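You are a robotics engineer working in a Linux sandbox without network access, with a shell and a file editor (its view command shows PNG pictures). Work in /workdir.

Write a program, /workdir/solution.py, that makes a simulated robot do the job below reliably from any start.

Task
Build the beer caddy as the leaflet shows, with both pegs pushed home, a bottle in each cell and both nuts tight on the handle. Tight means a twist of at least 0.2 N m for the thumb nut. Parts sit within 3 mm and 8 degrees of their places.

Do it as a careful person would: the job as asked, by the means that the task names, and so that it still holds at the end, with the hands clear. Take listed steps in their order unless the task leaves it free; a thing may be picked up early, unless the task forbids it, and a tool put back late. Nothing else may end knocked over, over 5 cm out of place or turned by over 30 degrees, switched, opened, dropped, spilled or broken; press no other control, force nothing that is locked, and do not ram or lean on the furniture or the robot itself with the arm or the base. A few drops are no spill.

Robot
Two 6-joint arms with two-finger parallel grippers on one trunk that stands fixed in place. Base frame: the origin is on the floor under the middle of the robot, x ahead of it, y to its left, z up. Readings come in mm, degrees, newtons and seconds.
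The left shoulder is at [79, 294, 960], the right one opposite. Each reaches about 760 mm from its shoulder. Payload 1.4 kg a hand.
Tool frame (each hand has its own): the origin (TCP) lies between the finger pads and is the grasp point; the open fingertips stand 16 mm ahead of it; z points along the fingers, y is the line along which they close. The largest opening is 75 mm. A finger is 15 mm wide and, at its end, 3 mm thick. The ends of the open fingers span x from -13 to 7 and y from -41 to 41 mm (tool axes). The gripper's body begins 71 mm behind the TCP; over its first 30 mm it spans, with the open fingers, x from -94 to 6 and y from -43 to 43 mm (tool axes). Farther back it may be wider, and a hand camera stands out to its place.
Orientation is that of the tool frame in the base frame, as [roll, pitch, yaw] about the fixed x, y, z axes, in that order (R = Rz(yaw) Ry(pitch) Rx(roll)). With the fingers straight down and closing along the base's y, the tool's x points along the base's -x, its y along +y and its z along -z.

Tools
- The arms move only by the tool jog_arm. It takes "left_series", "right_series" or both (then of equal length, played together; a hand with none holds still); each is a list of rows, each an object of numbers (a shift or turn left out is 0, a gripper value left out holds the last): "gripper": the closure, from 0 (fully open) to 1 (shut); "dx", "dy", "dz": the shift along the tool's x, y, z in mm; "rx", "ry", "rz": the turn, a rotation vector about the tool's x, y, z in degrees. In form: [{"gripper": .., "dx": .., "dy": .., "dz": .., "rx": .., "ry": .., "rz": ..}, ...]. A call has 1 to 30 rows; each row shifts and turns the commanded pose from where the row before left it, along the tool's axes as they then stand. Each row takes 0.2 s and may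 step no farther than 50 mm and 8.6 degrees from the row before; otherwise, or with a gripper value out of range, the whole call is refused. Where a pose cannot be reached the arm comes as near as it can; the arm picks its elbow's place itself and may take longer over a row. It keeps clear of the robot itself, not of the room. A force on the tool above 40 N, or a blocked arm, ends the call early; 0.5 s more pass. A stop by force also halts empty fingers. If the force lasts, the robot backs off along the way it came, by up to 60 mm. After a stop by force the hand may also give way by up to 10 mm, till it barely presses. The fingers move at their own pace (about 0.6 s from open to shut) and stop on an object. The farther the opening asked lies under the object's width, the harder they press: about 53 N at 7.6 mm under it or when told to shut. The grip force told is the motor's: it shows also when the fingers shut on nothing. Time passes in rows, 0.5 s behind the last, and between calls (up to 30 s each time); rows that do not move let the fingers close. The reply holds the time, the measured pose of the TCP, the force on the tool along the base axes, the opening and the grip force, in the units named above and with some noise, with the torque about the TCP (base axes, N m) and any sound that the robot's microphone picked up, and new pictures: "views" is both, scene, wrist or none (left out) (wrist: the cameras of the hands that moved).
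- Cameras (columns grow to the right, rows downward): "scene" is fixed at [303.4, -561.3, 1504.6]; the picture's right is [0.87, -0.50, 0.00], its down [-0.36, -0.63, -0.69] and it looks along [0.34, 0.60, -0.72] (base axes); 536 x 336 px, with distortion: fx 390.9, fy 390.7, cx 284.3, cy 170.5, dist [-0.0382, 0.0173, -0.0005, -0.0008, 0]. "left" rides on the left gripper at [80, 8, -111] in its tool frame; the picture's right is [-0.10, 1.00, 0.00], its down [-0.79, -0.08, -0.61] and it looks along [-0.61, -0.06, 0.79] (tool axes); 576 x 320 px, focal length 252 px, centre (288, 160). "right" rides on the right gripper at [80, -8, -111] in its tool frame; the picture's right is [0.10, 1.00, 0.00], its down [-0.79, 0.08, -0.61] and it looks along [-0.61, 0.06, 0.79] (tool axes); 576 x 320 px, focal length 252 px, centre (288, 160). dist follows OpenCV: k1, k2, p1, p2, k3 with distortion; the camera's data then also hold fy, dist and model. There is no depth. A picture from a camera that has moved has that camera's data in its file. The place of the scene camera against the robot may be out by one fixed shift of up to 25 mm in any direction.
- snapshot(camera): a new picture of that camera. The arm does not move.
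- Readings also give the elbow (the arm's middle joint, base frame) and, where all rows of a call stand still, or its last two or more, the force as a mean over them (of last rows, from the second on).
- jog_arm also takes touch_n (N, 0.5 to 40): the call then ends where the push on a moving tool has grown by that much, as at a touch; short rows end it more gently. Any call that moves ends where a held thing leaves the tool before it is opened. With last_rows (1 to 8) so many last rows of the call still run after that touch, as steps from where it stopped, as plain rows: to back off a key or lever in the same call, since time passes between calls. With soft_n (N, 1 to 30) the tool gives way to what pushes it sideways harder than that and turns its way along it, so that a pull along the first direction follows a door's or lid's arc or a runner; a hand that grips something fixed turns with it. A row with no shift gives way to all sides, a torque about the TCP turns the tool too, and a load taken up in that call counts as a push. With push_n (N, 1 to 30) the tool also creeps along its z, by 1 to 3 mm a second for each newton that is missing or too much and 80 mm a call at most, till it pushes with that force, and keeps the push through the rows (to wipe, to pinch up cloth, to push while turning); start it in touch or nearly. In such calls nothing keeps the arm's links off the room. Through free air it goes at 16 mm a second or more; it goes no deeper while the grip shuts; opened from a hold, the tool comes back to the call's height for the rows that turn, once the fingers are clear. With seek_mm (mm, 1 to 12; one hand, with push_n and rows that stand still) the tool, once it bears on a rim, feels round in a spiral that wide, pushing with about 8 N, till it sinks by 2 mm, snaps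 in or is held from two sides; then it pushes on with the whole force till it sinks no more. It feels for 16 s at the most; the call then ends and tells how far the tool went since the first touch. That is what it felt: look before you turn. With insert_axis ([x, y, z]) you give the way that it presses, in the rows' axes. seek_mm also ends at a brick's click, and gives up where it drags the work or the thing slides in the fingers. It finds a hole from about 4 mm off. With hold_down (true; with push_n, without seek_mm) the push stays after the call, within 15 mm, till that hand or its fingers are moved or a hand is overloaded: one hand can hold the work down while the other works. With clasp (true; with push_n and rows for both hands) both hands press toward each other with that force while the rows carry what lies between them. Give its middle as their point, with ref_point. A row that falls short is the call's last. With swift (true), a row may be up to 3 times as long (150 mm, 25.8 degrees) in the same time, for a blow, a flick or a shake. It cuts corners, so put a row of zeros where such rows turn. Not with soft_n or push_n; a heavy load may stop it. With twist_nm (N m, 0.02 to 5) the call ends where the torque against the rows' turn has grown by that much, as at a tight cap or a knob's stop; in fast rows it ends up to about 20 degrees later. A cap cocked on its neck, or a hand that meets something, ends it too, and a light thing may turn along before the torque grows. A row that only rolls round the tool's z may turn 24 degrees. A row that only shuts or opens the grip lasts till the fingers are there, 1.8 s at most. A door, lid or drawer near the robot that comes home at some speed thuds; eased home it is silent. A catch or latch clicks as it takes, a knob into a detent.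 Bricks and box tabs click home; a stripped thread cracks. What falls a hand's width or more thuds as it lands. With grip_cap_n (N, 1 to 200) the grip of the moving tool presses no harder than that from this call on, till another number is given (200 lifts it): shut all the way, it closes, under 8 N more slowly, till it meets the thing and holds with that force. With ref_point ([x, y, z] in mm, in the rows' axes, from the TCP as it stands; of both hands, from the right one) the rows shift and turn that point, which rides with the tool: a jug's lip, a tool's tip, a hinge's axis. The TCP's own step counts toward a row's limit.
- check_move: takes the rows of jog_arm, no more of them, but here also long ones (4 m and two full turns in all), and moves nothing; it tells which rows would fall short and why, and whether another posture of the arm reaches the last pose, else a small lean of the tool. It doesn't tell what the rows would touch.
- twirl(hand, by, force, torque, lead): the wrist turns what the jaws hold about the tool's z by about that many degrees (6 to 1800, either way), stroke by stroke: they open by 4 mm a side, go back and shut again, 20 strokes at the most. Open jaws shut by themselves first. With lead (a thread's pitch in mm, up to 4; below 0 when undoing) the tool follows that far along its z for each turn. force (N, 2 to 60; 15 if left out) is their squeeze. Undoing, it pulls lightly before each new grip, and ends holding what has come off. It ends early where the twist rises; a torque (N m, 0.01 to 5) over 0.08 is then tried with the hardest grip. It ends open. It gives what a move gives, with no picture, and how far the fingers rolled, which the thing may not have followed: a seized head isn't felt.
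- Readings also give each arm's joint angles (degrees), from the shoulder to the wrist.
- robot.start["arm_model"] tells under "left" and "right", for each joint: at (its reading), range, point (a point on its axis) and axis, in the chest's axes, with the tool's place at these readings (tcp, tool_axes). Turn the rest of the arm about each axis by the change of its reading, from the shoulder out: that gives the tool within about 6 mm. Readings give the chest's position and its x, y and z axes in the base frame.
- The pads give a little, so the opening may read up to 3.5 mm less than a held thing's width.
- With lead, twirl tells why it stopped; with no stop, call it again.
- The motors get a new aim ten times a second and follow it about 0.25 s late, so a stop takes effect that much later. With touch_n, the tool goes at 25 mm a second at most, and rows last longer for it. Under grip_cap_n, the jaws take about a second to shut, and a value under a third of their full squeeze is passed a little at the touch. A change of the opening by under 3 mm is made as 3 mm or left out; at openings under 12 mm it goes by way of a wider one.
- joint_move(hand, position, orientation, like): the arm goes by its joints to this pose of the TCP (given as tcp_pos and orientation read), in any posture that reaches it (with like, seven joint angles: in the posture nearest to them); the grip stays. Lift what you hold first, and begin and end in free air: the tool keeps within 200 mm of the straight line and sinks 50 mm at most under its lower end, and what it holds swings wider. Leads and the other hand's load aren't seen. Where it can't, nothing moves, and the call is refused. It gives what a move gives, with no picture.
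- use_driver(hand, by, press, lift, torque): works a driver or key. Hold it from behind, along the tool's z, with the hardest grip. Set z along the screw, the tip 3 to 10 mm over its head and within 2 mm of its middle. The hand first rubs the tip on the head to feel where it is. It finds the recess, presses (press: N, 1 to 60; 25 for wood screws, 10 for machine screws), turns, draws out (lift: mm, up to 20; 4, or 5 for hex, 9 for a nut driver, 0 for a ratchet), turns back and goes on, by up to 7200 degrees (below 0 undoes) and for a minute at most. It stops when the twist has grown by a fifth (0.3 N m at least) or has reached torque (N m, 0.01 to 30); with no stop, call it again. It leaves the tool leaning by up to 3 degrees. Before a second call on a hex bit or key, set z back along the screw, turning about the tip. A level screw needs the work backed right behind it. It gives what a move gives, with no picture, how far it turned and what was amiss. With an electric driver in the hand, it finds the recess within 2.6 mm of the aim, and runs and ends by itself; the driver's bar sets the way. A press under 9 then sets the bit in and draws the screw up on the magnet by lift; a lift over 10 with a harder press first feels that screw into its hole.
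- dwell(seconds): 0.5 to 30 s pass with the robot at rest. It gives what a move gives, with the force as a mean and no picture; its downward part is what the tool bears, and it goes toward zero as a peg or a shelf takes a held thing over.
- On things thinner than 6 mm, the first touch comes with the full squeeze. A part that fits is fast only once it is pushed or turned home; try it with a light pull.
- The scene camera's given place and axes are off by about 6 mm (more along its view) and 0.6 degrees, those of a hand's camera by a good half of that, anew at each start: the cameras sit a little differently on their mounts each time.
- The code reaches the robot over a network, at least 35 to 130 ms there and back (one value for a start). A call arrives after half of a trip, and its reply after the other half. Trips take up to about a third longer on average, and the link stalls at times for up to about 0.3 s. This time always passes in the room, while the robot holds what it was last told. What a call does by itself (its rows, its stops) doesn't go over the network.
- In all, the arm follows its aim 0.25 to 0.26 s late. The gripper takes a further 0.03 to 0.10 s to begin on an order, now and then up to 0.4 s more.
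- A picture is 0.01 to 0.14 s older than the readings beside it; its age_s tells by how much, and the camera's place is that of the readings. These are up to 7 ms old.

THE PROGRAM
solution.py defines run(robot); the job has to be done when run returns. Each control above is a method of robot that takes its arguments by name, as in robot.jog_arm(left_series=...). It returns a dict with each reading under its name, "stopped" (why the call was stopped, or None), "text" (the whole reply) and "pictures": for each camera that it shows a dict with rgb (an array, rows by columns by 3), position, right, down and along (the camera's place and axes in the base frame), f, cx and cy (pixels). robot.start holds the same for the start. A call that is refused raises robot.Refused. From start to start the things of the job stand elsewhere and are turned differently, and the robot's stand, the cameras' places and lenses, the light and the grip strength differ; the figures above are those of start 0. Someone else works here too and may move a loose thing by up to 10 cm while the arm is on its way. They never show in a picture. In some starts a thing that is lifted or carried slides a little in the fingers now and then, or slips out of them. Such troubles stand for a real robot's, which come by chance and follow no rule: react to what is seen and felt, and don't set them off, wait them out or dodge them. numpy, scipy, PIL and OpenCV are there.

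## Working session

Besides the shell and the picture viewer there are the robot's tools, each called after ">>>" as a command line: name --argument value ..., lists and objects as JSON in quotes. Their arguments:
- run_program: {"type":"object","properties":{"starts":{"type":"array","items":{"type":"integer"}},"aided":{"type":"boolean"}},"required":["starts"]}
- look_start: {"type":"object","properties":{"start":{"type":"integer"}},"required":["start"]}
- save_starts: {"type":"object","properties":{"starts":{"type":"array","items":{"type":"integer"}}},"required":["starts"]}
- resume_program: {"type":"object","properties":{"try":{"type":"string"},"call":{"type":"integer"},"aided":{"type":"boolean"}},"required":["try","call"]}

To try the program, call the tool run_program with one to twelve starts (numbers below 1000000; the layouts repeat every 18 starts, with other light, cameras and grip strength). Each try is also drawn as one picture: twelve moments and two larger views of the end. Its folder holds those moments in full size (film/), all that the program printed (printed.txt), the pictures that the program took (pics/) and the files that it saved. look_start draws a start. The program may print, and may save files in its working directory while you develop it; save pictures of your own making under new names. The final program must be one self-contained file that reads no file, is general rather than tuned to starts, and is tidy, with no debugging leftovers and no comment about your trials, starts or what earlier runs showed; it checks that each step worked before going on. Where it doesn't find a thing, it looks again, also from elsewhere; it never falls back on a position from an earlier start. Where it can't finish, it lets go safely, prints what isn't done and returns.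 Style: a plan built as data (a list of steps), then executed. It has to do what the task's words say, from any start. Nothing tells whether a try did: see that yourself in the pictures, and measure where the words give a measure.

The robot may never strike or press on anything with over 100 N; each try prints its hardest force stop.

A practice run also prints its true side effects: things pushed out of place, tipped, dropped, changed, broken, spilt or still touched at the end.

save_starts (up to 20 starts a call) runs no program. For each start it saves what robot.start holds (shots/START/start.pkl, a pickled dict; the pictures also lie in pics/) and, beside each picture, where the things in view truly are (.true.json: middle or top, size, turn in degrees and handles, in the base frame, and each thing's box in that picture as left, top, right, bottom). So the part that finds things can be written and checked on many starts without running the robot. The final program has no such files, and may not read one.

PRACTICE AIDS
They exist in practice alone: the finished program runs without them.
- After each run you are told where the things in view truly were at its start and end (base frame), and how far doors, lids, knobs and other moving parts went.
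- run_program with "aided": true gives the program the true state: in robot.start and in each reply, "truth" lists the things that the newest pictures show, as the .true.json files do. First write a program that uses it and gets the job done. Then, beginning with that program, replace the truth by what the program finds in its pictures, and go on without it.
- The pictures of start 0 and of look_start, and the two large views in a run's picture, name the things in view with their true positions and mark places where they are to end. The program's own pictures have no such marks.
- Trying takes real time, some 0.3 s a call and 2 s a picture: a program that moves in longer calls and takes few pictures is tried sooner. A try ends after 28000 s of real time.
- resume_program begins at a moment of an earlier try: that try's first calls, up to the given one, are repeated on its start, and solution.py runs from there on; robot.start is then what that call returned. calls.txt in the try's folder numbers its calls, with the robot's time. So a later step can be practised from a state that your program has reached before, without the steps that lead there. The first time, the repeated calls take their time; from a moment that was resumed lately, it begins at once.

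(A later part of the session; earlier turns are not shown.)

View /workdir/v/m0.png

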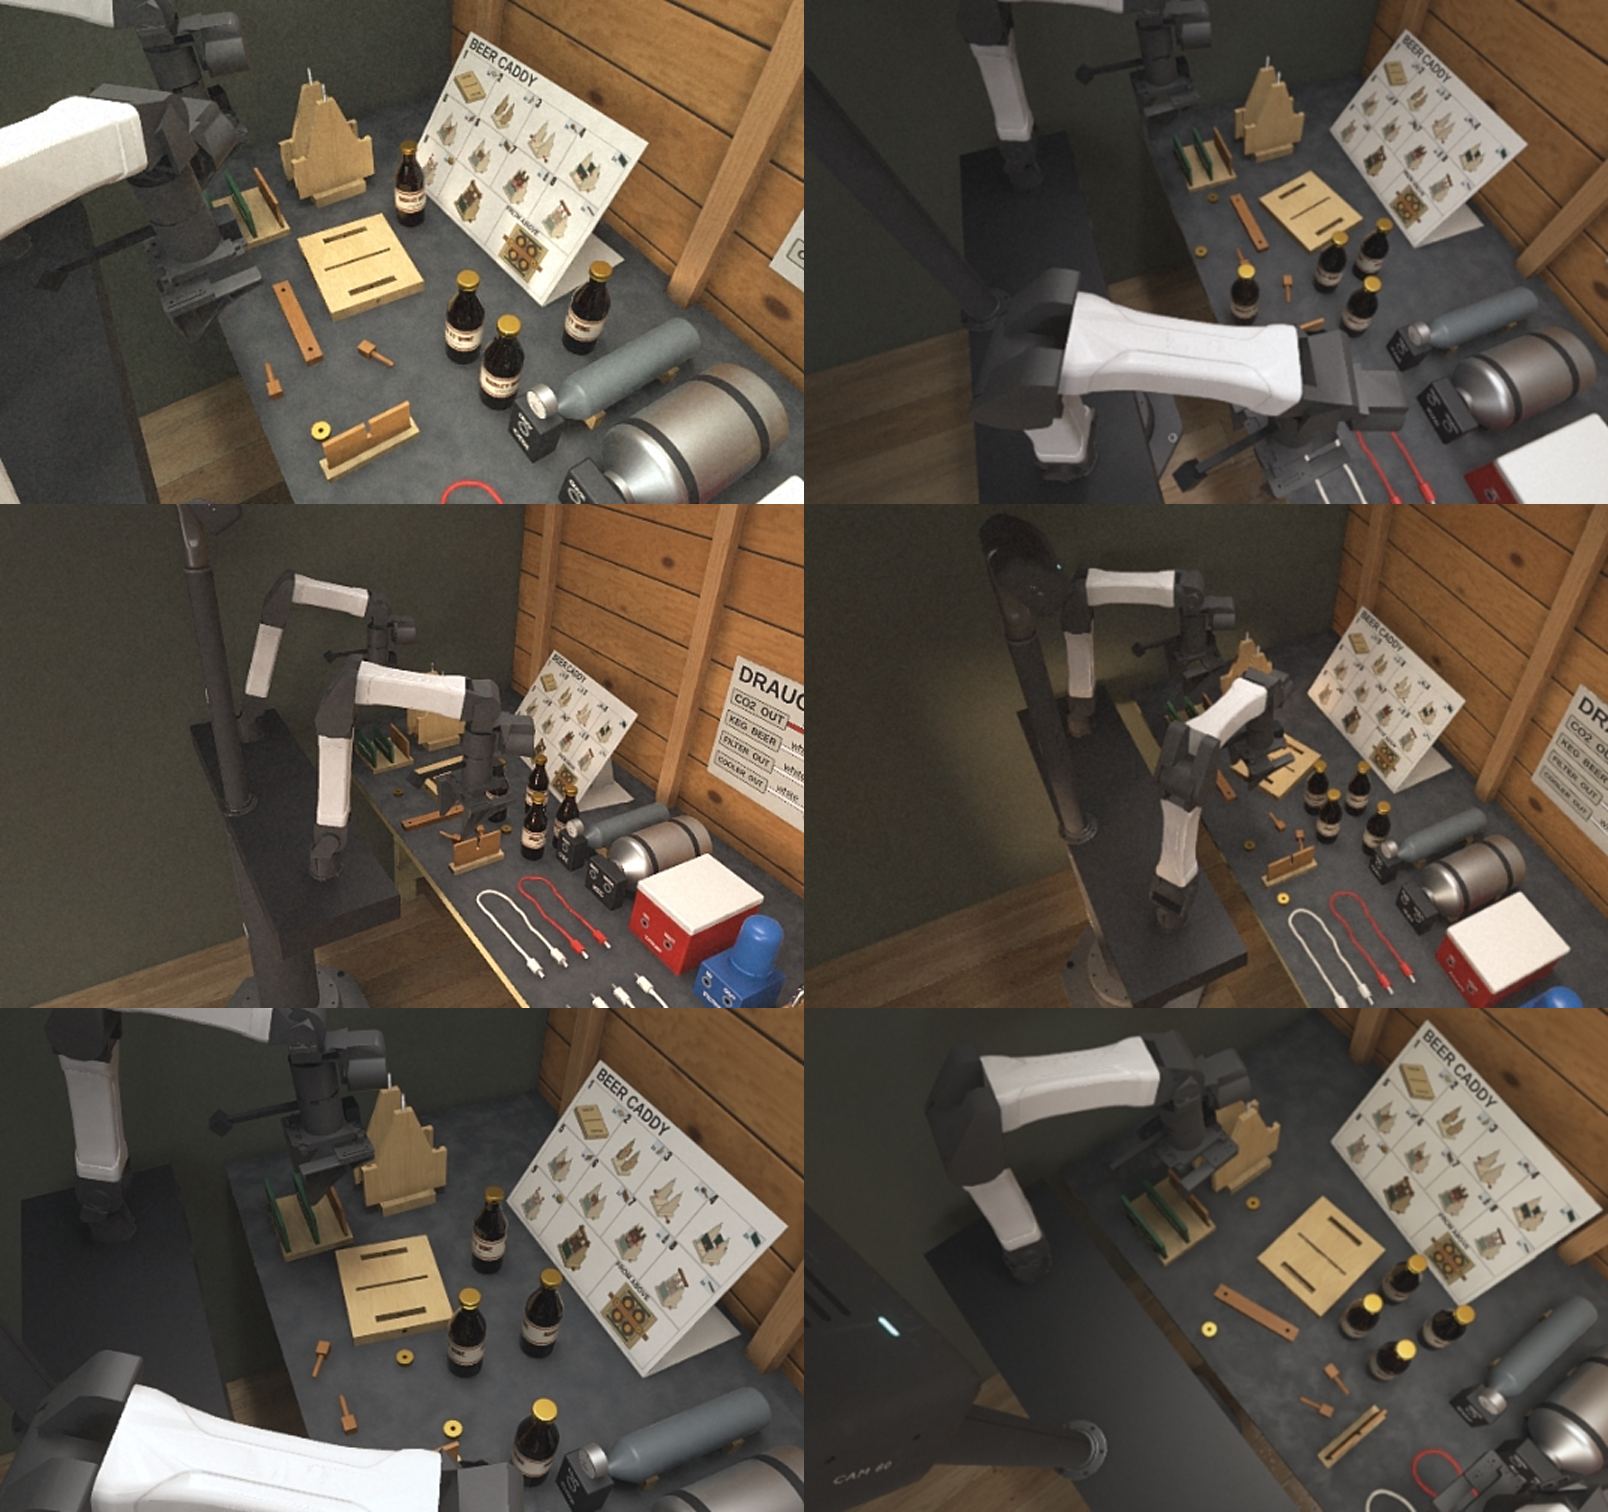

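View /workdir/v/m1.png

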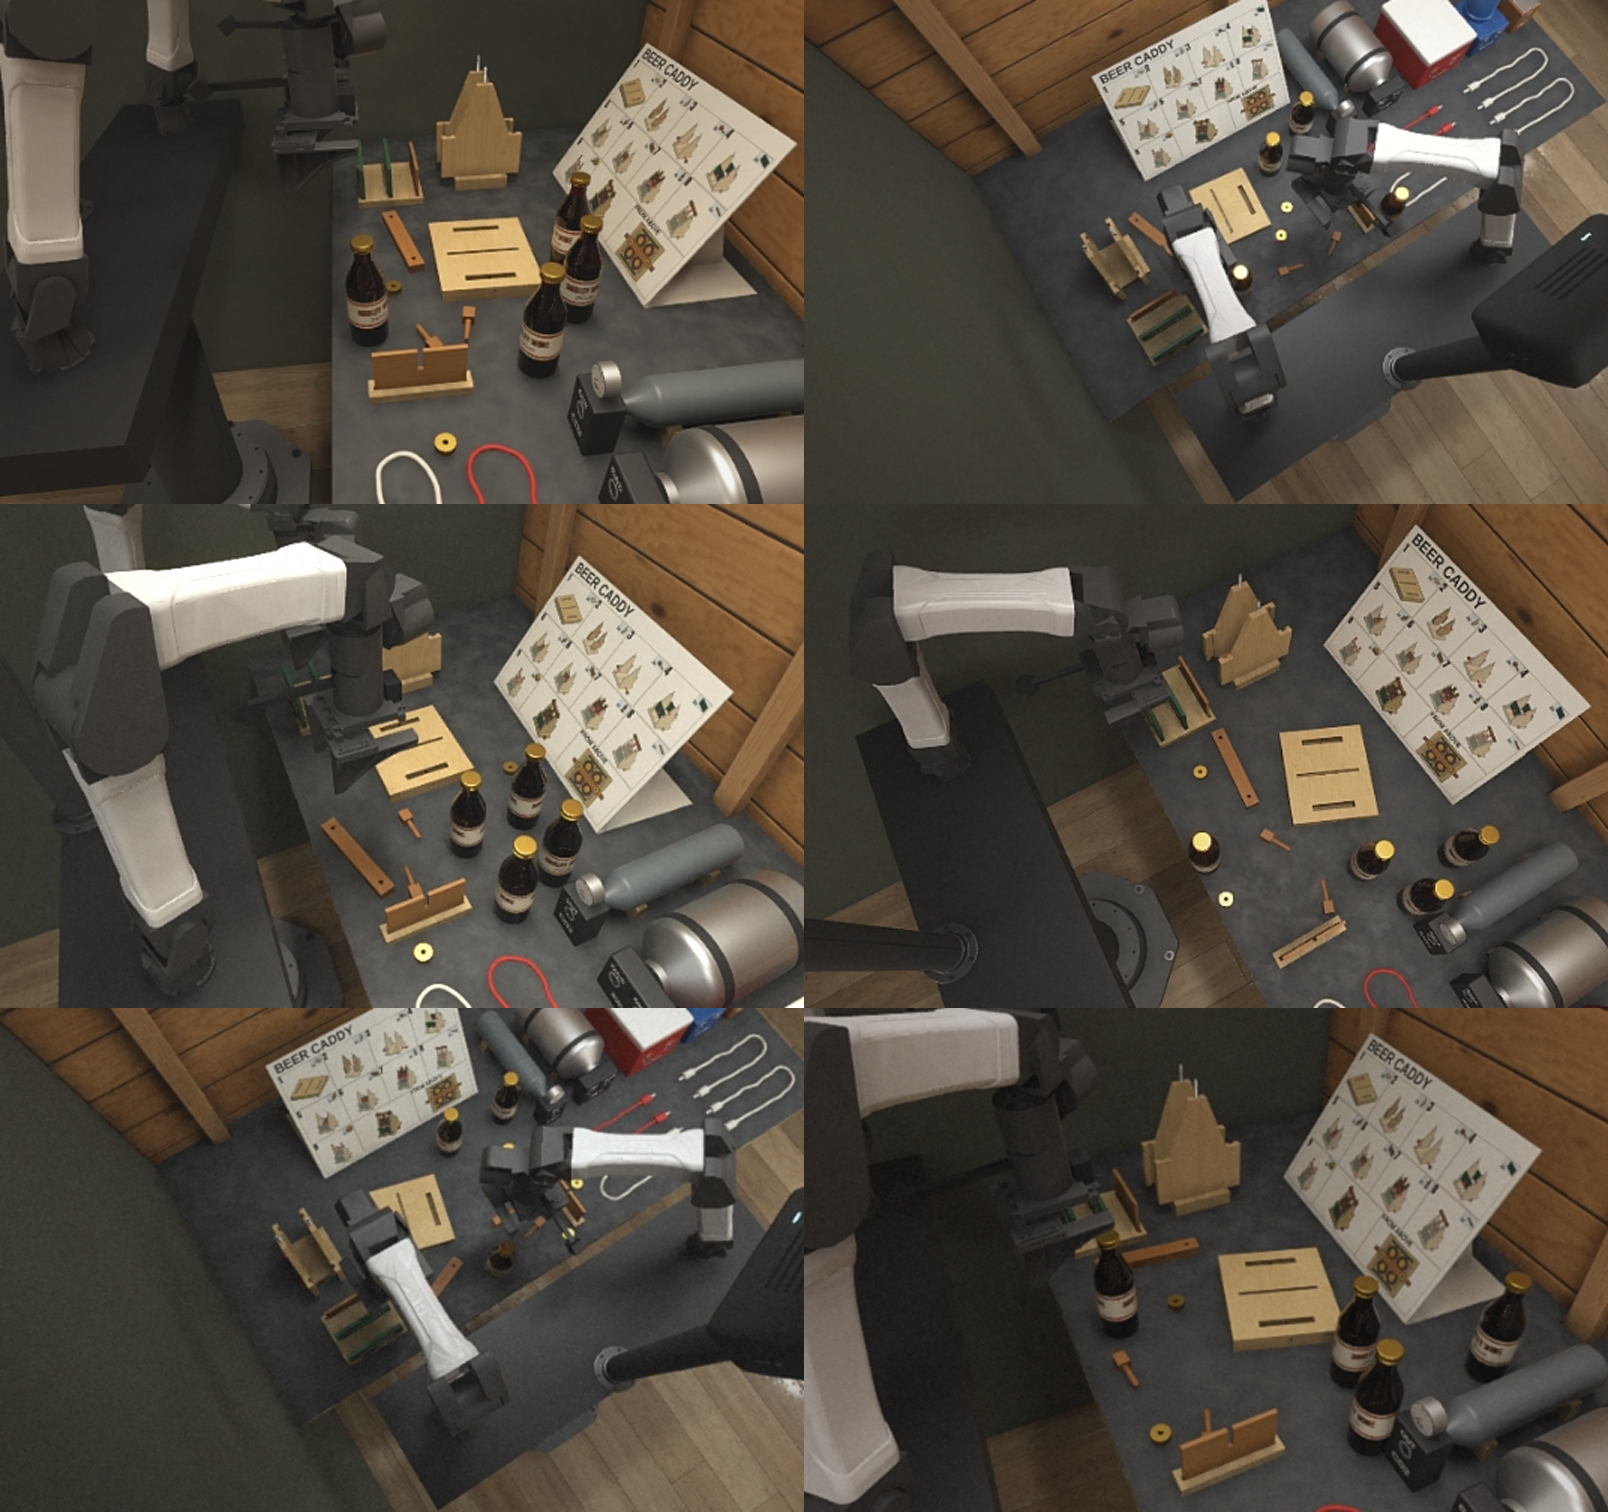

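View /workdir/v/m2.png

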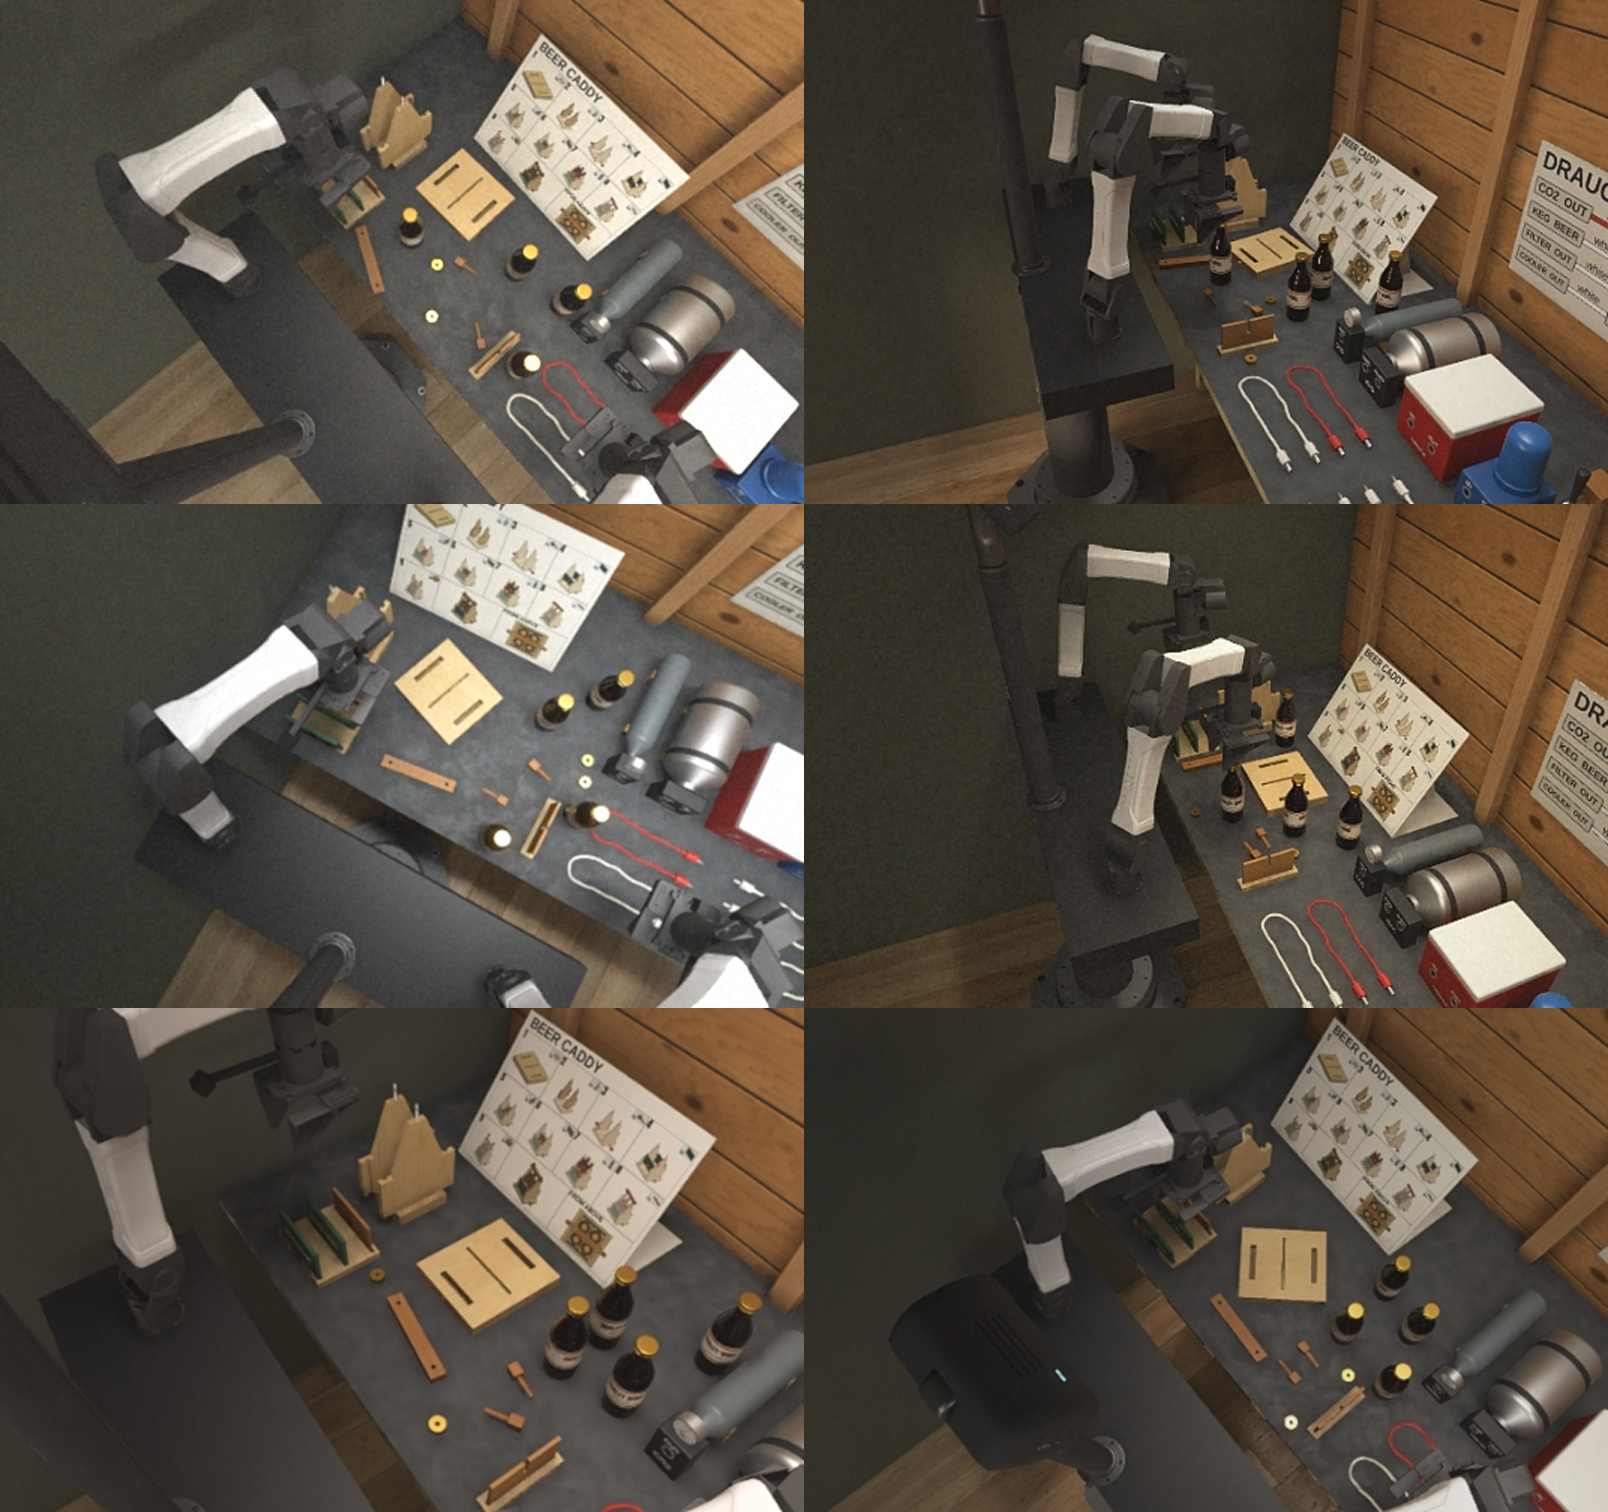

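```bash
cd /workdir; cat > base0.py <<'E'
import numpy as np, pickle, cv2, time
from scipy.spatial.transform import Rotation as Rot
np.set_printoptions(precision=2,suppress=True,linewidth=200)
def pose_of(r,h):
    T=np.eye(4); T[:3,:3]=Rot.from_euler('xyz',r[h+'_orientation'],degrees=True).as_matrix(); T[:3,3]=r[h+'_tcp_pos']; return T
def mk(p,yaw=0,pitch=0,roll=0):
    T=np.eye(4); T[:3,:3]=Rot.from_euler('ZYX',[yaw,-pitch,roll],degrees=True).as_matrix()@np.diag([-1.,1,-1]); T[:3,3]=p; return T
def rows_to(A,B,step=30,turn=7):
    rv=Rot.from_matrix(A[:3,:3].T@B[:3,:3]).as_rotvec(degrees=True)
    d=B[:3,3]-A[:3,3]
    n=int(max(1,np.ceil(np.linalg.norm(d)/step),np.ceil(np.linalg.norm(rv)/turn)))
    R=A[:3,:3].copy(); out=[]
    for i in range(n):
        s=R.T@d/n
        out.append(dict(dx=s[0],dy=s[1],dz=s[2],rx=rv[0]/n,ry=rv[1]/n,rz=rv[2]/n))
        R=R@Rot.from_rotvec(rv/n,degrees=True).as_matrix()
    return [{k:float(v) for k,v in o.items()} for o in out]
def err(A,B):
    return B[:3,3]-A[:3,3], Rot.from_matrix(B[:3,:3]@A[:3,:3].T).as_rotvec(degrees=True)
class X:
    def __init__(s,robot):
        s.r=robot; s.last=robot.start; s.cmd={h:pose_of(robot.start,h) for h in('left','right')}; s.log=[]
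    def go(s,h,T,views='none',**k):
        rows=rows_to(s.cmd[h],T)
        while rows:
            r=s.r.jog_arm(**{h+'_series':rows[:30]},views=views if len(rows)<=30 else 'none',**k); rows=rows[30:]
        s.cmd[h]=T.copy(); s.last=r; s.log.append(r)
        print(h,'t',r['time'],'cmd',T[:3,3],'err',*err(T,pose_of(r,h)),'F',r[h+'_ft_force'],'q',r[h+'_joint angles'],r['stopped'])
        return r
    def save(s):
        pickle.dump(s.log,open('log.pkl','wb'))
E
cat > solution.py <<'E'
import sys; sys.path.insert(0,'/workdir')
from base0 import *
import os
def run(robot):
    print(os.getcwd(), dir(robot))
    x=X(robot)
    r=x.go('right',mk([300,-300,1050]),'wrist')
    print(r['text']); print({k:v for k,v in r.items() if k not in('pictures','text')})
    for p,pitch in [([400,100,1100],30),([560,100,1080],30),([640,120,1060],35),([640,20,1060],35),([660,-40,1020],35),([640,-40,970],30),([640,40,970],30),([630,120,980],30)]:
        x.go('left',mk(p,0,pitch),'wrist')
    r=robot.snapshot(camera='scene'); print(r['text'])
    r=robot.check_move(left_series=[dict(dx=-300)]); print(r)
    x.save()
E
```

```text
(no output)
```

>>> run_program --starts '[3]' --aided true

```text
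start 3: the program ran to its end; ended at 11 s after 11 calls; force stops 0; side effects: none; picture: runs/003_start3/film.png
truly, at the start (base frame, mm): caddy floor middle [495.0, 50.0, 752.0], turned -156.0 degrees; end board middle [545.0, 322.0, 862.0], turned -90.0 degrees; locking peg middle [430.0, -194.0, 749.0], turned -113.0 degrees; side slat middle [310.0, 270.0, 780.0], turned -90.0 degrees; end board middle [545.0, 258.0, 862.0], turned 90.0 degrees; locking peg middle [408.0, -114.0, 749.0], turned -86.0 degrees; side slat middle [362.0, 270.0, 780.0], turned -90.0 degrees; notched divider middle [365.0, -255.0, 780.0], turned 0.0 degrees; forked divider middle [414.0, 270.0, 776.0], turned -90.0 degrees; handle bar middle [337.0, 79.0, 748.0], turned -88.0 degrees; stubby bottle middle [607.0, -161.0, 824.0], turned 74.0 degrees; stubby bottle middle [580.0, -282.0, 824.0], turned 100.0 degrees; stubby bottle middle [516.0, -113.0, 824.0], turned -138.0 degrees; stubby bottle middle [499.0, -202.0, 824.0], turned 94.0 degrees; thumb nut middle [315.0, -149.0, 747.0], turned 165.0 degrees; thumb nut middle [317.0, -312.0, 747.0], turned 44.0 degrees
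truly, at the end (base frame, mm): caddy floor middle [495.0, 50.0, 752.0], turned -156.0 degrees; end board middle [545.0, 322.0, 862.0], turned -90.0 degrees; locking peg middle [430.0, -194.0, 749.0], turned -113.0 degrees; side slat middle [310.0, 270.0, 780.0], turned -90.0 degrees; end board middle [545.0, 258.0, 862.0], turned 90.0 degrees; locking peg middle [408.0, -114.0, 749.0], turned -86.0 degrees; side slat middle [362.0, 270.0, 780.0], turned -90.0 degrees; notched divider middle [365.0, -255.0, 780.0], turned 0.0 degrees; forked divider middle [414.0, 270.0, 776.0], turned -90.0 degrees; handle bar middle [337.0, 79.0, 748.0], turned -88.0 degrees; stubby bottle middle [607.0, -161.0, 824.0], turned 74.0 degrees; stubby bottle middle [580.0, -282.0, 824.0], turned 100.0 degrees; stubby bottle middle [516.0, -113.0, 824.0], turned -138.0 degrees; stubby bottle middle [499.0, -202.0, 824.0], turned 94.0 degrees; thumb nut middle [315.0, -149.0, 747.0], turned 165.0 degrees; thumb nut middle [317.0, -312.0, 747.0], turned 44.0 degrees
last pose from here)', 'left hand would fall short': 'row 1 (row 1: joint 4 at its end (1 is at the shoulder); short by 226.0 mm and 0.0 degrees; no clear posture reaches the last pose from here)', 'truth': [{'name': 'caddy floor', 'centre': [495.0, 50.0, 752.0], 'size': [184.0, 160.0, 24.0], 'yaw': -156.0, 'tilt': 0, 'foot_top_z': [740.0, 764.0]}, {'name': 'end board', 'centre': [545.0, 322.0, 862.0], 'size': [12.0, 156.0, 237.0], 'yaw': -90.0, 'tilt': 0, 'foot_top_z': [744.0, 981.0]}, {'name': 'locking peg', 'centre': [430.0, -194.0, 749.0], 'size': [18.0, 18.0, 60.0], 'yaw': -113.0, 'tilt': 90, 'foot_top_z': [740.0, 758.0]}, {'name': 'side slat', 'centre': [310.0, 270.0, 780.0], 'size': [129.0, 8.0, 72.0], 'yaw': -90.0, 'tilt':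 0, 'foot_top_z': [744.0, 816.0]}, {'name': 'end board', 'centre': [545.0, 258.0, 862.0], 'size': [12.0, 156.0, 237.0], 'yaw': 90.0, 'tilt': 0, 'foot_top_z': [744.0, 981.0]}, {'name': 'locking peg', 'centre': [408.0, -114.0, 749.0], 'size': [18.0, 18.0, 60.0], 'yaw': -86.0, 'tilt': 90, 'foot_top_z': [740.0, 758.0]}, {'name': 'side slat', 'centre': [362.0, 270.0, 780.0], 'size': [129.0, 8.0, 72.0], 'yaw': -90.0, 'tilt': 0, 'foot_top_z': [744.0, 816.0]}, {'name': 'notched divider', 'centre': [365.0, -255.0, 780.0], 'size': [119.0, 6.0, 72.0], 'yaw': 0.0, 'tilt': 0, 'foot_top_z': [744.0, 816.0]}, {'name': 'forked divider', 'centre': [414.0, 270.0, 776.0], 'size': [119.0, 6.0, 64.0], 'yaw': -90.0, 'tilt': 0, 'foot_top_z': [744.0, 808.0]}, {'name': 'handle bar', 'centre': [337.0, 79.0, 748.0], 'size': [168.0, 26.0, 16.0], 'yaw': -88.0, 'tilt': 0, 'foot_top_z': [740.0, 756.0]}, {'name': 'stubby bottle', 'centre': [607.0, -161.0, 824.0], 'size': [54.0, 54.0, 168.0], 'yaw': 74.0, 'tilt': 0, 'foot_top_z': [740.0, 908.0]}, {'name': 'stubby bottle', 'centre': [580.0, -282.0, 824.0], 'size': [54.0, 54.0, 168.0], 'yaw': 100.0, 'tilt': 0, 'foot_top_z': [740.0, 908.0]}, {'name': 'stubby bottle', 'centre': [516.0, -113.0, 824.0], 'size': [54.0, 54.0, 168.0], 'yaw': -138.0, 'tilt': 0, 'foot_top_z': [740.0, 908.0]}, {'name': 'stubby bottle', 'centre': [499.0, -202.0, 824.0], 'size': [54.0, 54.0, 168.0], 'yaw': 94.0, 'tilt': 0, 'foot_top_z': [740.0, 908.0]}, {'name': 'thumb nut', 'centre': [315.0, -149.0, 747.0], 'size': [25.0, 25.0, 14.0], 'yaw': 165.0, 'tilt': 0, 'foot_top_z': [740.0, 754.0]}, {'name': 'thumb nut', 'centre': [317.0, -312.0, 747.0], 'size': [25.0, 25.0, 14.0], 'yaw': 44.0, 'tilt': 0, 'foot_top_z': [740.0, 754.0]}], 'pictures': {}}
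```

```bash
cd /workdir; ls -R runs/003_start3 | head -80; cut -c1-420 runs/003_start3/printed.txt; cat runs/003_start3/calls.txt | cut -c1-200
```

```text
runs/003_start3:
calls.txt
film
film.png
log.pkl
pics
printed.txt
solution.py

runs/003_start3/film:
00_0s.png
01_0s.png
02_6s.png
03_6s.png
04_6s.png
05_11s.png
06_11s.png
07_11s.png
08_11s.png
09_11s.png
10_11s.png
11_11s.png

runs/003_start3/pics:
000_left.json
000_left.png
000_right.json
000_right.png
000_scene.json
000_scene.png
001_right.json
001_right.png
002_left.json
002_left.png
003_left.json
003_left.png
004_left.json
004_left.png
006_left.json
006_left.png
007_left.json
007_left.png
008_left.json
008_left.png
009_left.json
009_left.png
010_left.json
010_left.png
012_scene.json
012_scene.png
/workdir/runs/003_start3 ['Refused', '__class__', '__delattr__', '__dict__', '__dir__', '__doc__', '__eq__', '__firstlineno__', '__format__', '__ge__', '__getattr__', '__getattribute__', '__getstate__', '__gt__', '__hash__', '__init__', '__init_subclass__', '__le__', '__lt__', '__module__', '__ne__', '__new__', '__reduce__', '__reduce_ex__', '__repr__', '__setattr__', '__sizeof__', '__static_attributes__', '__str__',
right t 1.8 cmd [ 300. -300. 1050.] err [  7.   47.3 -20.5] [-0.3 -0.1 -0.2] F [-0.1, 0.1, -0.2] q [9.4, 5.9, 0.0, 87.1, 87.1, 90.3, 9.6] None
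time: 1.8
left_tcp_pos: [286.8, 171.3, 1030.6]
left_orientation: [-179.1, 0.3, 179.9]
left_ft_force: [0.2, 0.3, 0.4]
left_ft_torque: [0.03, -0.02, 0.02]
left_gripper_width: 74.9
left_finger_force: 0.0
left_joint angles: [25.1, 6.5, 0.0, 86.2, 86.7, 89.3, 25.0]
left_elbow: [104.9, 279.0, 1222.0]
right_tcp_pos: [307.0, -252.7, 1029.5]
right_orientation: [-179.7, 0.1, 179.8]
right_ft_force: [-0.1, 0.1, -0.2]
right_ft_torque: [0.01, -0.02, -0.02]
right_gripper_width: 74.9
right_finger_force: 0.0
right_joint angles: [9.4, 5.9, 0.0, 87.1, 87.1, 90.3, 9.6]
right_elbow: [106.0, -292.0, 1222.9]
right hand out of reach, approached as far as the arm can: row 6 (row 6: joint 4 at its end (1 is at the shoulder); short by 24.0 mm and 0.0 degrees)
right joints allow a turn about the tool's z of: [110.0, -130.0]
chest position: [0.2, -0.1, 960.0]
chest axes: [[1.0, 0.0, 0.0], [0.0, 1.0, 0.0], [0.0, 0.0, 1.0]]
{'stopped': None, 'time': 1.8, 'left_tcp_pos': [286.8, 171.3, 1030.6], 'left_orientation': [-179.1, 0.3, 179.9], 'left_ft_force': [0.2, 0.3, 0.4], 'left_ft_torque': [0.03, -0.02, 0.02], 'left_gripper_width': 74.9, 'left_finger_force': 0.0, 'left_joint angles': [25.1, 6.5, 0.0, 86.2, 86.7, 89.3, 25.0], 'left_elbow': [104.9, 279.0, 1222.0], 'right_tcp_pos': [307.0, -252.7, 1029.5], 'right_orientation': [-179.7, 0.1, 17
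left t 3.5 cmd [ 400.  100. 1100.] err [-3.6  4.3  0. ] [ 0.   0.9 -0.2] F [-1.3, 1.3, -2.0] q [33.7, 17.9, 0.0, 56.7, 80.4, 105.6, 30.0] None
left t 4.9 cmd [ 560.  100. 1080.] err [-82.2   0.9  13. ] [-0.42 -1.6   0.14] F [-2.9, 0.5, -1.1] q [28.3, 38.7, 0.0, 26.7, 86.1, 104.1, 24.9] None
left t 6.0 cmd [ 640.  120. 1060.] err [-127.6  -10.5   21.4] [-0.59  1.4   0.41] F [-1.6, 0.4, -0.4] q [25.5, 46.1, 0.0, 16.9, 85.9, 103.6, 22.3] None
left t 6.8 cmd [ 640.   20. 1060.] err [-127.3   85.5   20.7] [-0.67  1.2   0.15] F [-0.4, -0.3, -0.2] q [25.9, 47.1, 0.0, 15.3, 86.4, 103.6, 22.4] None
left t 7.8 cmd [ 660.  -40. 1020.] err [-149.3  126.7   44.3] [-0.41  2.5  -0.48] F [-0.3, -0.1, 0.8] q [28.0, 49.4, 0.0, 14.8, 86.3, 104.1, 23.9] None
left t 8.8 cmd [640. -40. 970.] err [-145.8  128.8   30.8] [ 0.81  3.2  -0.17] F [-1.9, 0.0, -1.7] q [28.2, 37.0, 0.0, 51.6, 67.7, 102.9, 25.1] None
left t 9.9 cmd [640.  40. 970.] err [-147.5  124.9   36.2] [0.26 3.1  0.24] F [3.8, -1.4, 1.7] q [18.9, 26.8, 0.0, 66.5, 61.1, 98.7, 17.1] None
left t 11.1 cmd [630. 120. 980.] err [-146.1  123.8   35.2] [-0.01  3.2   0.3 ] F [2.7, -0.6, 1.4] q [8.3, 20.1, 0.0, 74.2, 59.3, 93.9, 7.6] None
taken
{'stopped': None, 'text': 'left hand would fall short: row 1 (row 1: joint 4 at its end (1 is at the shoulder); short by 226.0 mm and 0.0 degrees; no clear posture reaches the last pose from here)', 'left hand would fall short': 'row 1 (row 1: joint 4 at its end (1 is at the shoulder); short by 226.0 mm and 0.0 degrees; no clear posture reaches the last pose from here)', 'truth': [{'name': 'caddy floor', 'centre': [4
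1 1.8 s jog_arm
2 3.5 s jog_arm
3 4.9 s jog_arm
4 6.0 s jog_arm
5 6.8 s jog_arm
6 7.8 s jog_arm
7 8.8 s jog_arm
8 9.9 s jog_arm
9 11.1 s jog_arm
10 11.2 s snapshot
11 11.2 s check_move
```

```bash
cd /workdir; python3 - <<'E'
import pickle, numpy as np
from scipy.spatial.transform import Rotation as Rot
np.set_printoptions(precision=2,suppress=True,linewidth=200)
for i in (0,1,7):
  d=pickle.load(open(f'shots/{i}/start.pkl','rb'))
  for h in ('left','right'):
    m=d['arm_model'][h]
    idx=[0,1,3,4,5,6]
    P=np.array(m['point'])[idx];A=np.array(m['axis'])[idx];at=np.array(m['at'])[idx]
    q0=np.array([0,0,90,0,90,0.])
    T=np.eye(4); out=[]
    for p,a,dq in zip(P,A,q0-at):
        out.append((T[:3,:3]@p+T[:3,3],T[:3,:3]@a))
        R=Rot.from_rotvec(a/np.linalg.norm(a)*np.radians(dq)).as_matrix()
        S=np.eye(4);S[:3,:3]=R;S[:3,3]=p-R@p
        T=T@S
    print(h)
    for o in out: print(*o)
    print(T[:3,:3]@m['tcp']+T[:3,3]); print((T[:3,:3]@np.array(m['tool_axes']).T).round(3).tolist())
E
python3 -c "
import cv2,numpy as np,glob
f=sorted(glob.glob('runs/003_start3/pics/00[2-9]_left.png'))[:6]
ims=[cv2.resize(cv2.imread(x)[::-1,::-1],None,fx=1.4,fy=1.4,interpolation=cv2.INTER_CUBIC) for x in f]
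cv2.imwrite('v/a.png',np.vstack([np.hstack(ims[j*2:j*2+2]) for j in range(3)]))
"
```

```text
left
[ 60.  300.  -40.9] [ 0.  0. -1.]
[ 79.96 299.96   0.  ] [0. 1. 0.]
[ 79.98 300.02 263.99] [ 0.  1. -0.]
[324.94 299.97 324.04] [ 0.  1. -0.]
[398.92 300.03 363.6 ] [-0. -0.  1.]
[434.28 299.96 324.11] [-1. -0. -0.]
[565.26 299.99 280.06]
[[0.0, -0.0, 1.0], [-0.0, 1.0, 0.0], [-1.0, -0.0, 0.0]]
right
[  60.  -300.   -40.9] [0. 0. 1.]
[  80.01 -299.97    0.  ] [-0.  1.  0.]
[  80.05 -299.97  263.99] [-0.  1. -0.]
[ 324.99 -299.99  324.06] [-0.  1.  0.]
[ 398.96 -299.99  363.56] [ 0.  0. -1.]
[ 434.3  -300.05  324.03] [ 1. -0.  0.]
[ 565.33 -299.96  279.99]
[[0.0, 0.0, 1.0], [-0.0, 1.0, -0.0], [-1.0, -0.0, 0.0]]
left
[ 60.  300.  -40.9] [ 0.  0. -1.]
[ 79.98 299.92   0.  ] [0. 1. 0.]
[ 80.02 299.96 264.03] [ 0.  1. -0.]
[324.95 300.02 323.98] [ 0.  1. -0.]
[398.99 300.01 363.5 ] [-0.  0.  1.]
[434.26 299.97 324.  ] [-1. -0.  0.]
[565.21 299.96 280.06]
[[-0.0, 0.0, 1.0], [-0.0, 1.0, 0.0], [-1.0, -0.0, -0.0]]
right
[  60.  -300.   -40.9] [0. 0. 1.]
[  80.   -299.99   -0.  ] [0. 1. 0.]
[  79.97 -300.01  264.02] [ 0.  1. -0.]
[ 325.02 -300.02  324.07] [ 0.  1. -0.]
[ 399.06 -299.97  363.52] [ 0. -0. -1.]
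[ 434.33 -300.05  324.08] [ 1. -0.  0.]
[ 565.36 -300.03  280.02]
[[0.0, 0.0, 1.0], [-0.0, 1.0, -0.0], [-1.0, 0.0, 0.0]]
left
[ 60.  300.  -40.9] [ 0.  0. -1.]
[ 80.01 299.97   0.  ] [-0.  1.  0.]
[ 80.05 299.98 264.01] [-0.  1. -0.]
[324.99 300.03 323.96] [-0.  1. -0.]
[398.9  300.06 363.47] [-0. -0.  1.]
[434.29 300.05 323.96] [-1.  0. -0.]
[565.23 300.   279.96]
[[0.0, -0.0, 1.0], [-0.0, 1.0, -0.0], [-1.0, -0.0, 0.0]]
right
[  60.  -300.   -40.9] [0. 0. 1.]
[  80.01 -299.97    0.  ] [-0.  1.  0.]
[  80.   -300.02  263.96] [-0.  1.  0.]
[ 325.02 -299.97  323.98] [-0.  1.  0.]
[ 398.99 -300.    363.45] [-0. -0. -1.]
[ 434.34 -300.01  323.98] [ 1. -0.  0.]
[ 565.31 -300.02  279.94]
[[-0.0, -0.0, 1.0], [-0.0, 1.0, -0.0], [-1.0, -0.0, 0.0]]
```

View /workdir/v/a.png

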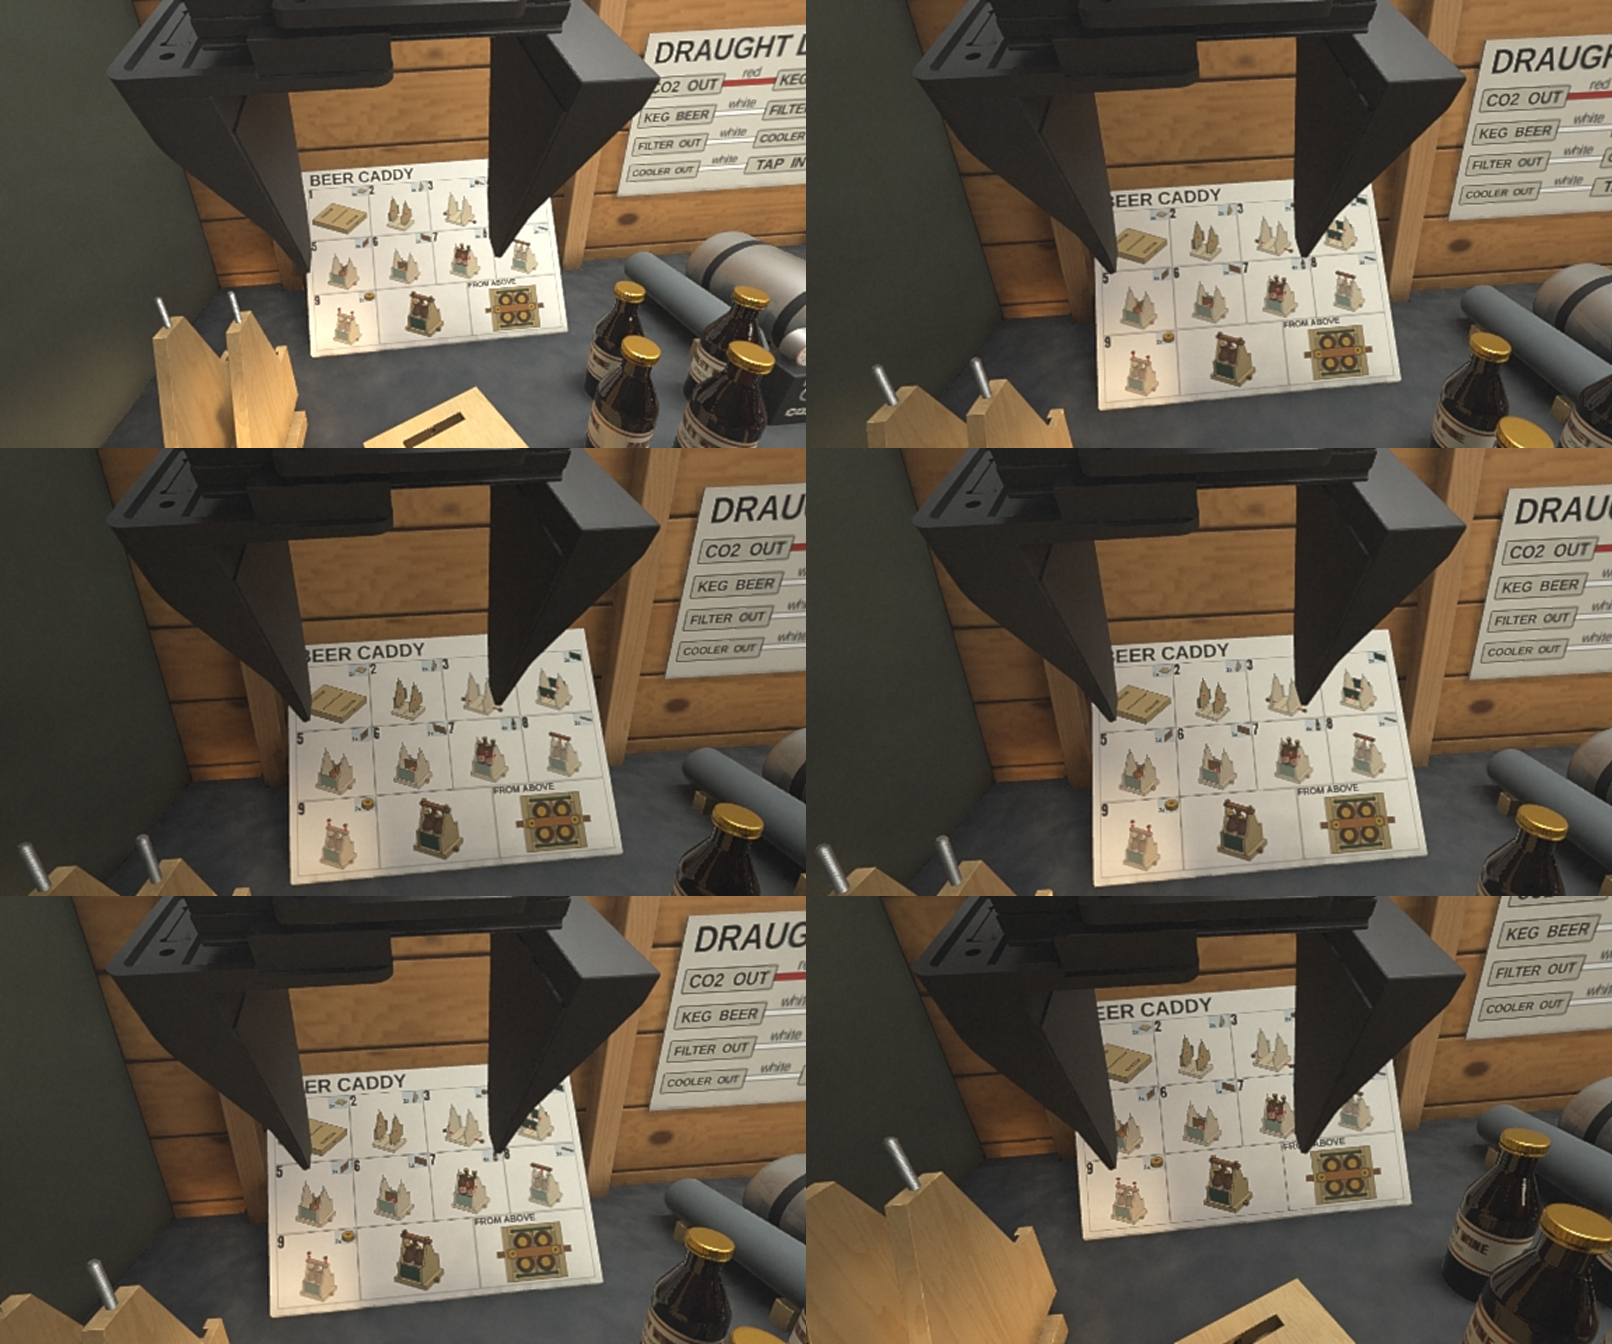

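```bash
cd /workdir; cat > kin0.py <<'E'
import numpy as np
from scipy.spatial.transform import Rotation as Rot
def Rx(a): c,s=np.cos(a),np.sin(a); return np.array([[1,0,0],[0,c,-s],[0,s,c]])
def Ry(a): c,s=np.cos(a),np.sin(a); return np.array([[c,0,s],[0,1,0],[-s,0,c]])
def Rz(a): c,s=np.cos(a),np.sin(a); return np.array([[c,-s,0],[s,c,0],[0,0,1]])
TOOL=np.array([[0,0,1.],[0,1,0],[-1,0,0]])
LO=np.array([-148,-88,2,-88,2,-118.]);HI=np.array([173,118,175,88,178,118.])
def fk(h,q,frames=False):
    s=1 if h=='left' else -1
    q=np.radians(q)
    R1=Rz(-s*q[0]); p0=np.array([60,300*s,960.]); p1=p0+R1@[20,0,0]
    R2=R1@Ry(q[1]); p2=p1+R2@[0,0,264]
    R3=R2@Ry(q[2]-np.pi/2); p3=p2+R3@[245,0,60]
    R4=R3@Ry(q[3]); p4=p3+R4@[74,0,0]
    R5=R4@Rz(s*(q[4]-np.pi/2)); R6=R5@Rx(-s*q[5])
    T=np.eye(4);T[:3,:3]=R6@TOOL;T[:3,3]=p4+R6@[166.3,0,-44]
    return (T,[p0,p1,p2,p3,p4],[R1,R2,R3,R4,R5,R6]) if frames else T
def ik(h,T):
    s=1 if h=='left' else -1
    R6=T[:3,:3]@TOOL.T
    W=T[:3,3]-R6@[166.3,0,-44]-[60,300*s,960]
    a1=np.arctan2(W[1],W[0]); M=Rz(-a1)@R6
    a5=np.arcsin(np.clip(M[1,0],-1,1)); ph=np.arctan2(-M[2,0],M[0,0])
    N=(Ry(ph)@Rz(a5)).T@M; a6=np.arctan2(N[2,1],N[1,1])
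    x=np.hypot(W[0],W[1])-20-74*np.cos(ph); z=W[2]+74*np.sin(ph)
    L1,L2=264,np.hypot(245,60); d=np.hypot(x,z)
    if d>L1+L2-0.5: return None
    q2=np.arctan2(x,z)-np.arccos(np.clip((L1*L1+d*d-L2*L2)/(2*L1*d),-1,1))
    e=np.arccos(np.clip((d*d-L1*L1-L2*L2)/(2*L1*L2),-1,1))
    q3=e+np.arctan2(60,245)
    q4=ph-q2-(q3-np.pi/2)
    return np.degrees([-s*a1,q2,q3,q4,s*a5+np.pi/2,-s*a6])
def margin(h,T):
    q=ik(h,T)
    if q is None: return -99
    m=np.minimum(q-LO,HI-q); m[2]=min(m[2],(q[2]-20)/2)
    return m.min()
E
python3 - <<'E'
from kin0 import *; from base0 import *
L=pickle.load(open('runs/003_start3/log.pkl','rb'))
for r in L[:4]:
  for h in ('left','right'):
    q=np.array(r[h+'_joint angles'])[[0,1,3,4,5,6]]
    print(*err(fk(h,q),pose_of(r,h)),ik(h,pose_of(r,h))-q)
print('max radius by z and pitch (J6=0)')
for z in (750,800,850,900,930,960,990,1020,1050,1100):
    print(z,[max([r for r in range(100,800,5) if margin('left',mk([60+r,300,z],0,p))>2] or [0]) for p in (0,10,20,30,45,60,75,90)],
     [min([r for r in range(100,800,5) if margin('left',mk([60+r,300,z],0,p))>2] or [0]) for p in (0,10,20,30,45,60,75,90)])
E
python3 -c "
import cv2;print(cv2.imread('/workdir/runs/003_start3/film/05_11s.png').shape)"
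```

```text
[0.03 0.3  0.37] [-0.01 -0.05  0.  ] [-0.05 -0.05 -0.03  0.04  0.01 -0.05]
[ 0.29 -0.1   0.06] [ 0.01 -0.15 -0.  ] [-0.02 -0.07  0.04 -0.12  0.01 -0.02]
[ 0.26  0.19 -0.43] [0.01 0.1  0.02] [-0.07  0.09 -0.04  0.04 -0.06 -0.02]
[ 0.39 -0.1   0.06] [ 0.01 -0.15 -0.  ] [-0.02 -0.05  0.01 -0.11  0.01 -0.02]
[0.15 0.17 0.21] [-0.04 -0.07  0.05] [-0.03 -0.13  0.2  -0.15  0.01  0.02]
[ 0.06 -0.15 -0.19] [-0.   -0.05 -0.  ] [-0.02 -0.04  0.09 -0.09  0.01 -0.02]
(400, 640, 3)Traceback (most recent call last):
  File "<stdin>", line 6, in <module>
TypeError: unsupported operand type(s) for -: 'NoneType' and 'float'
```

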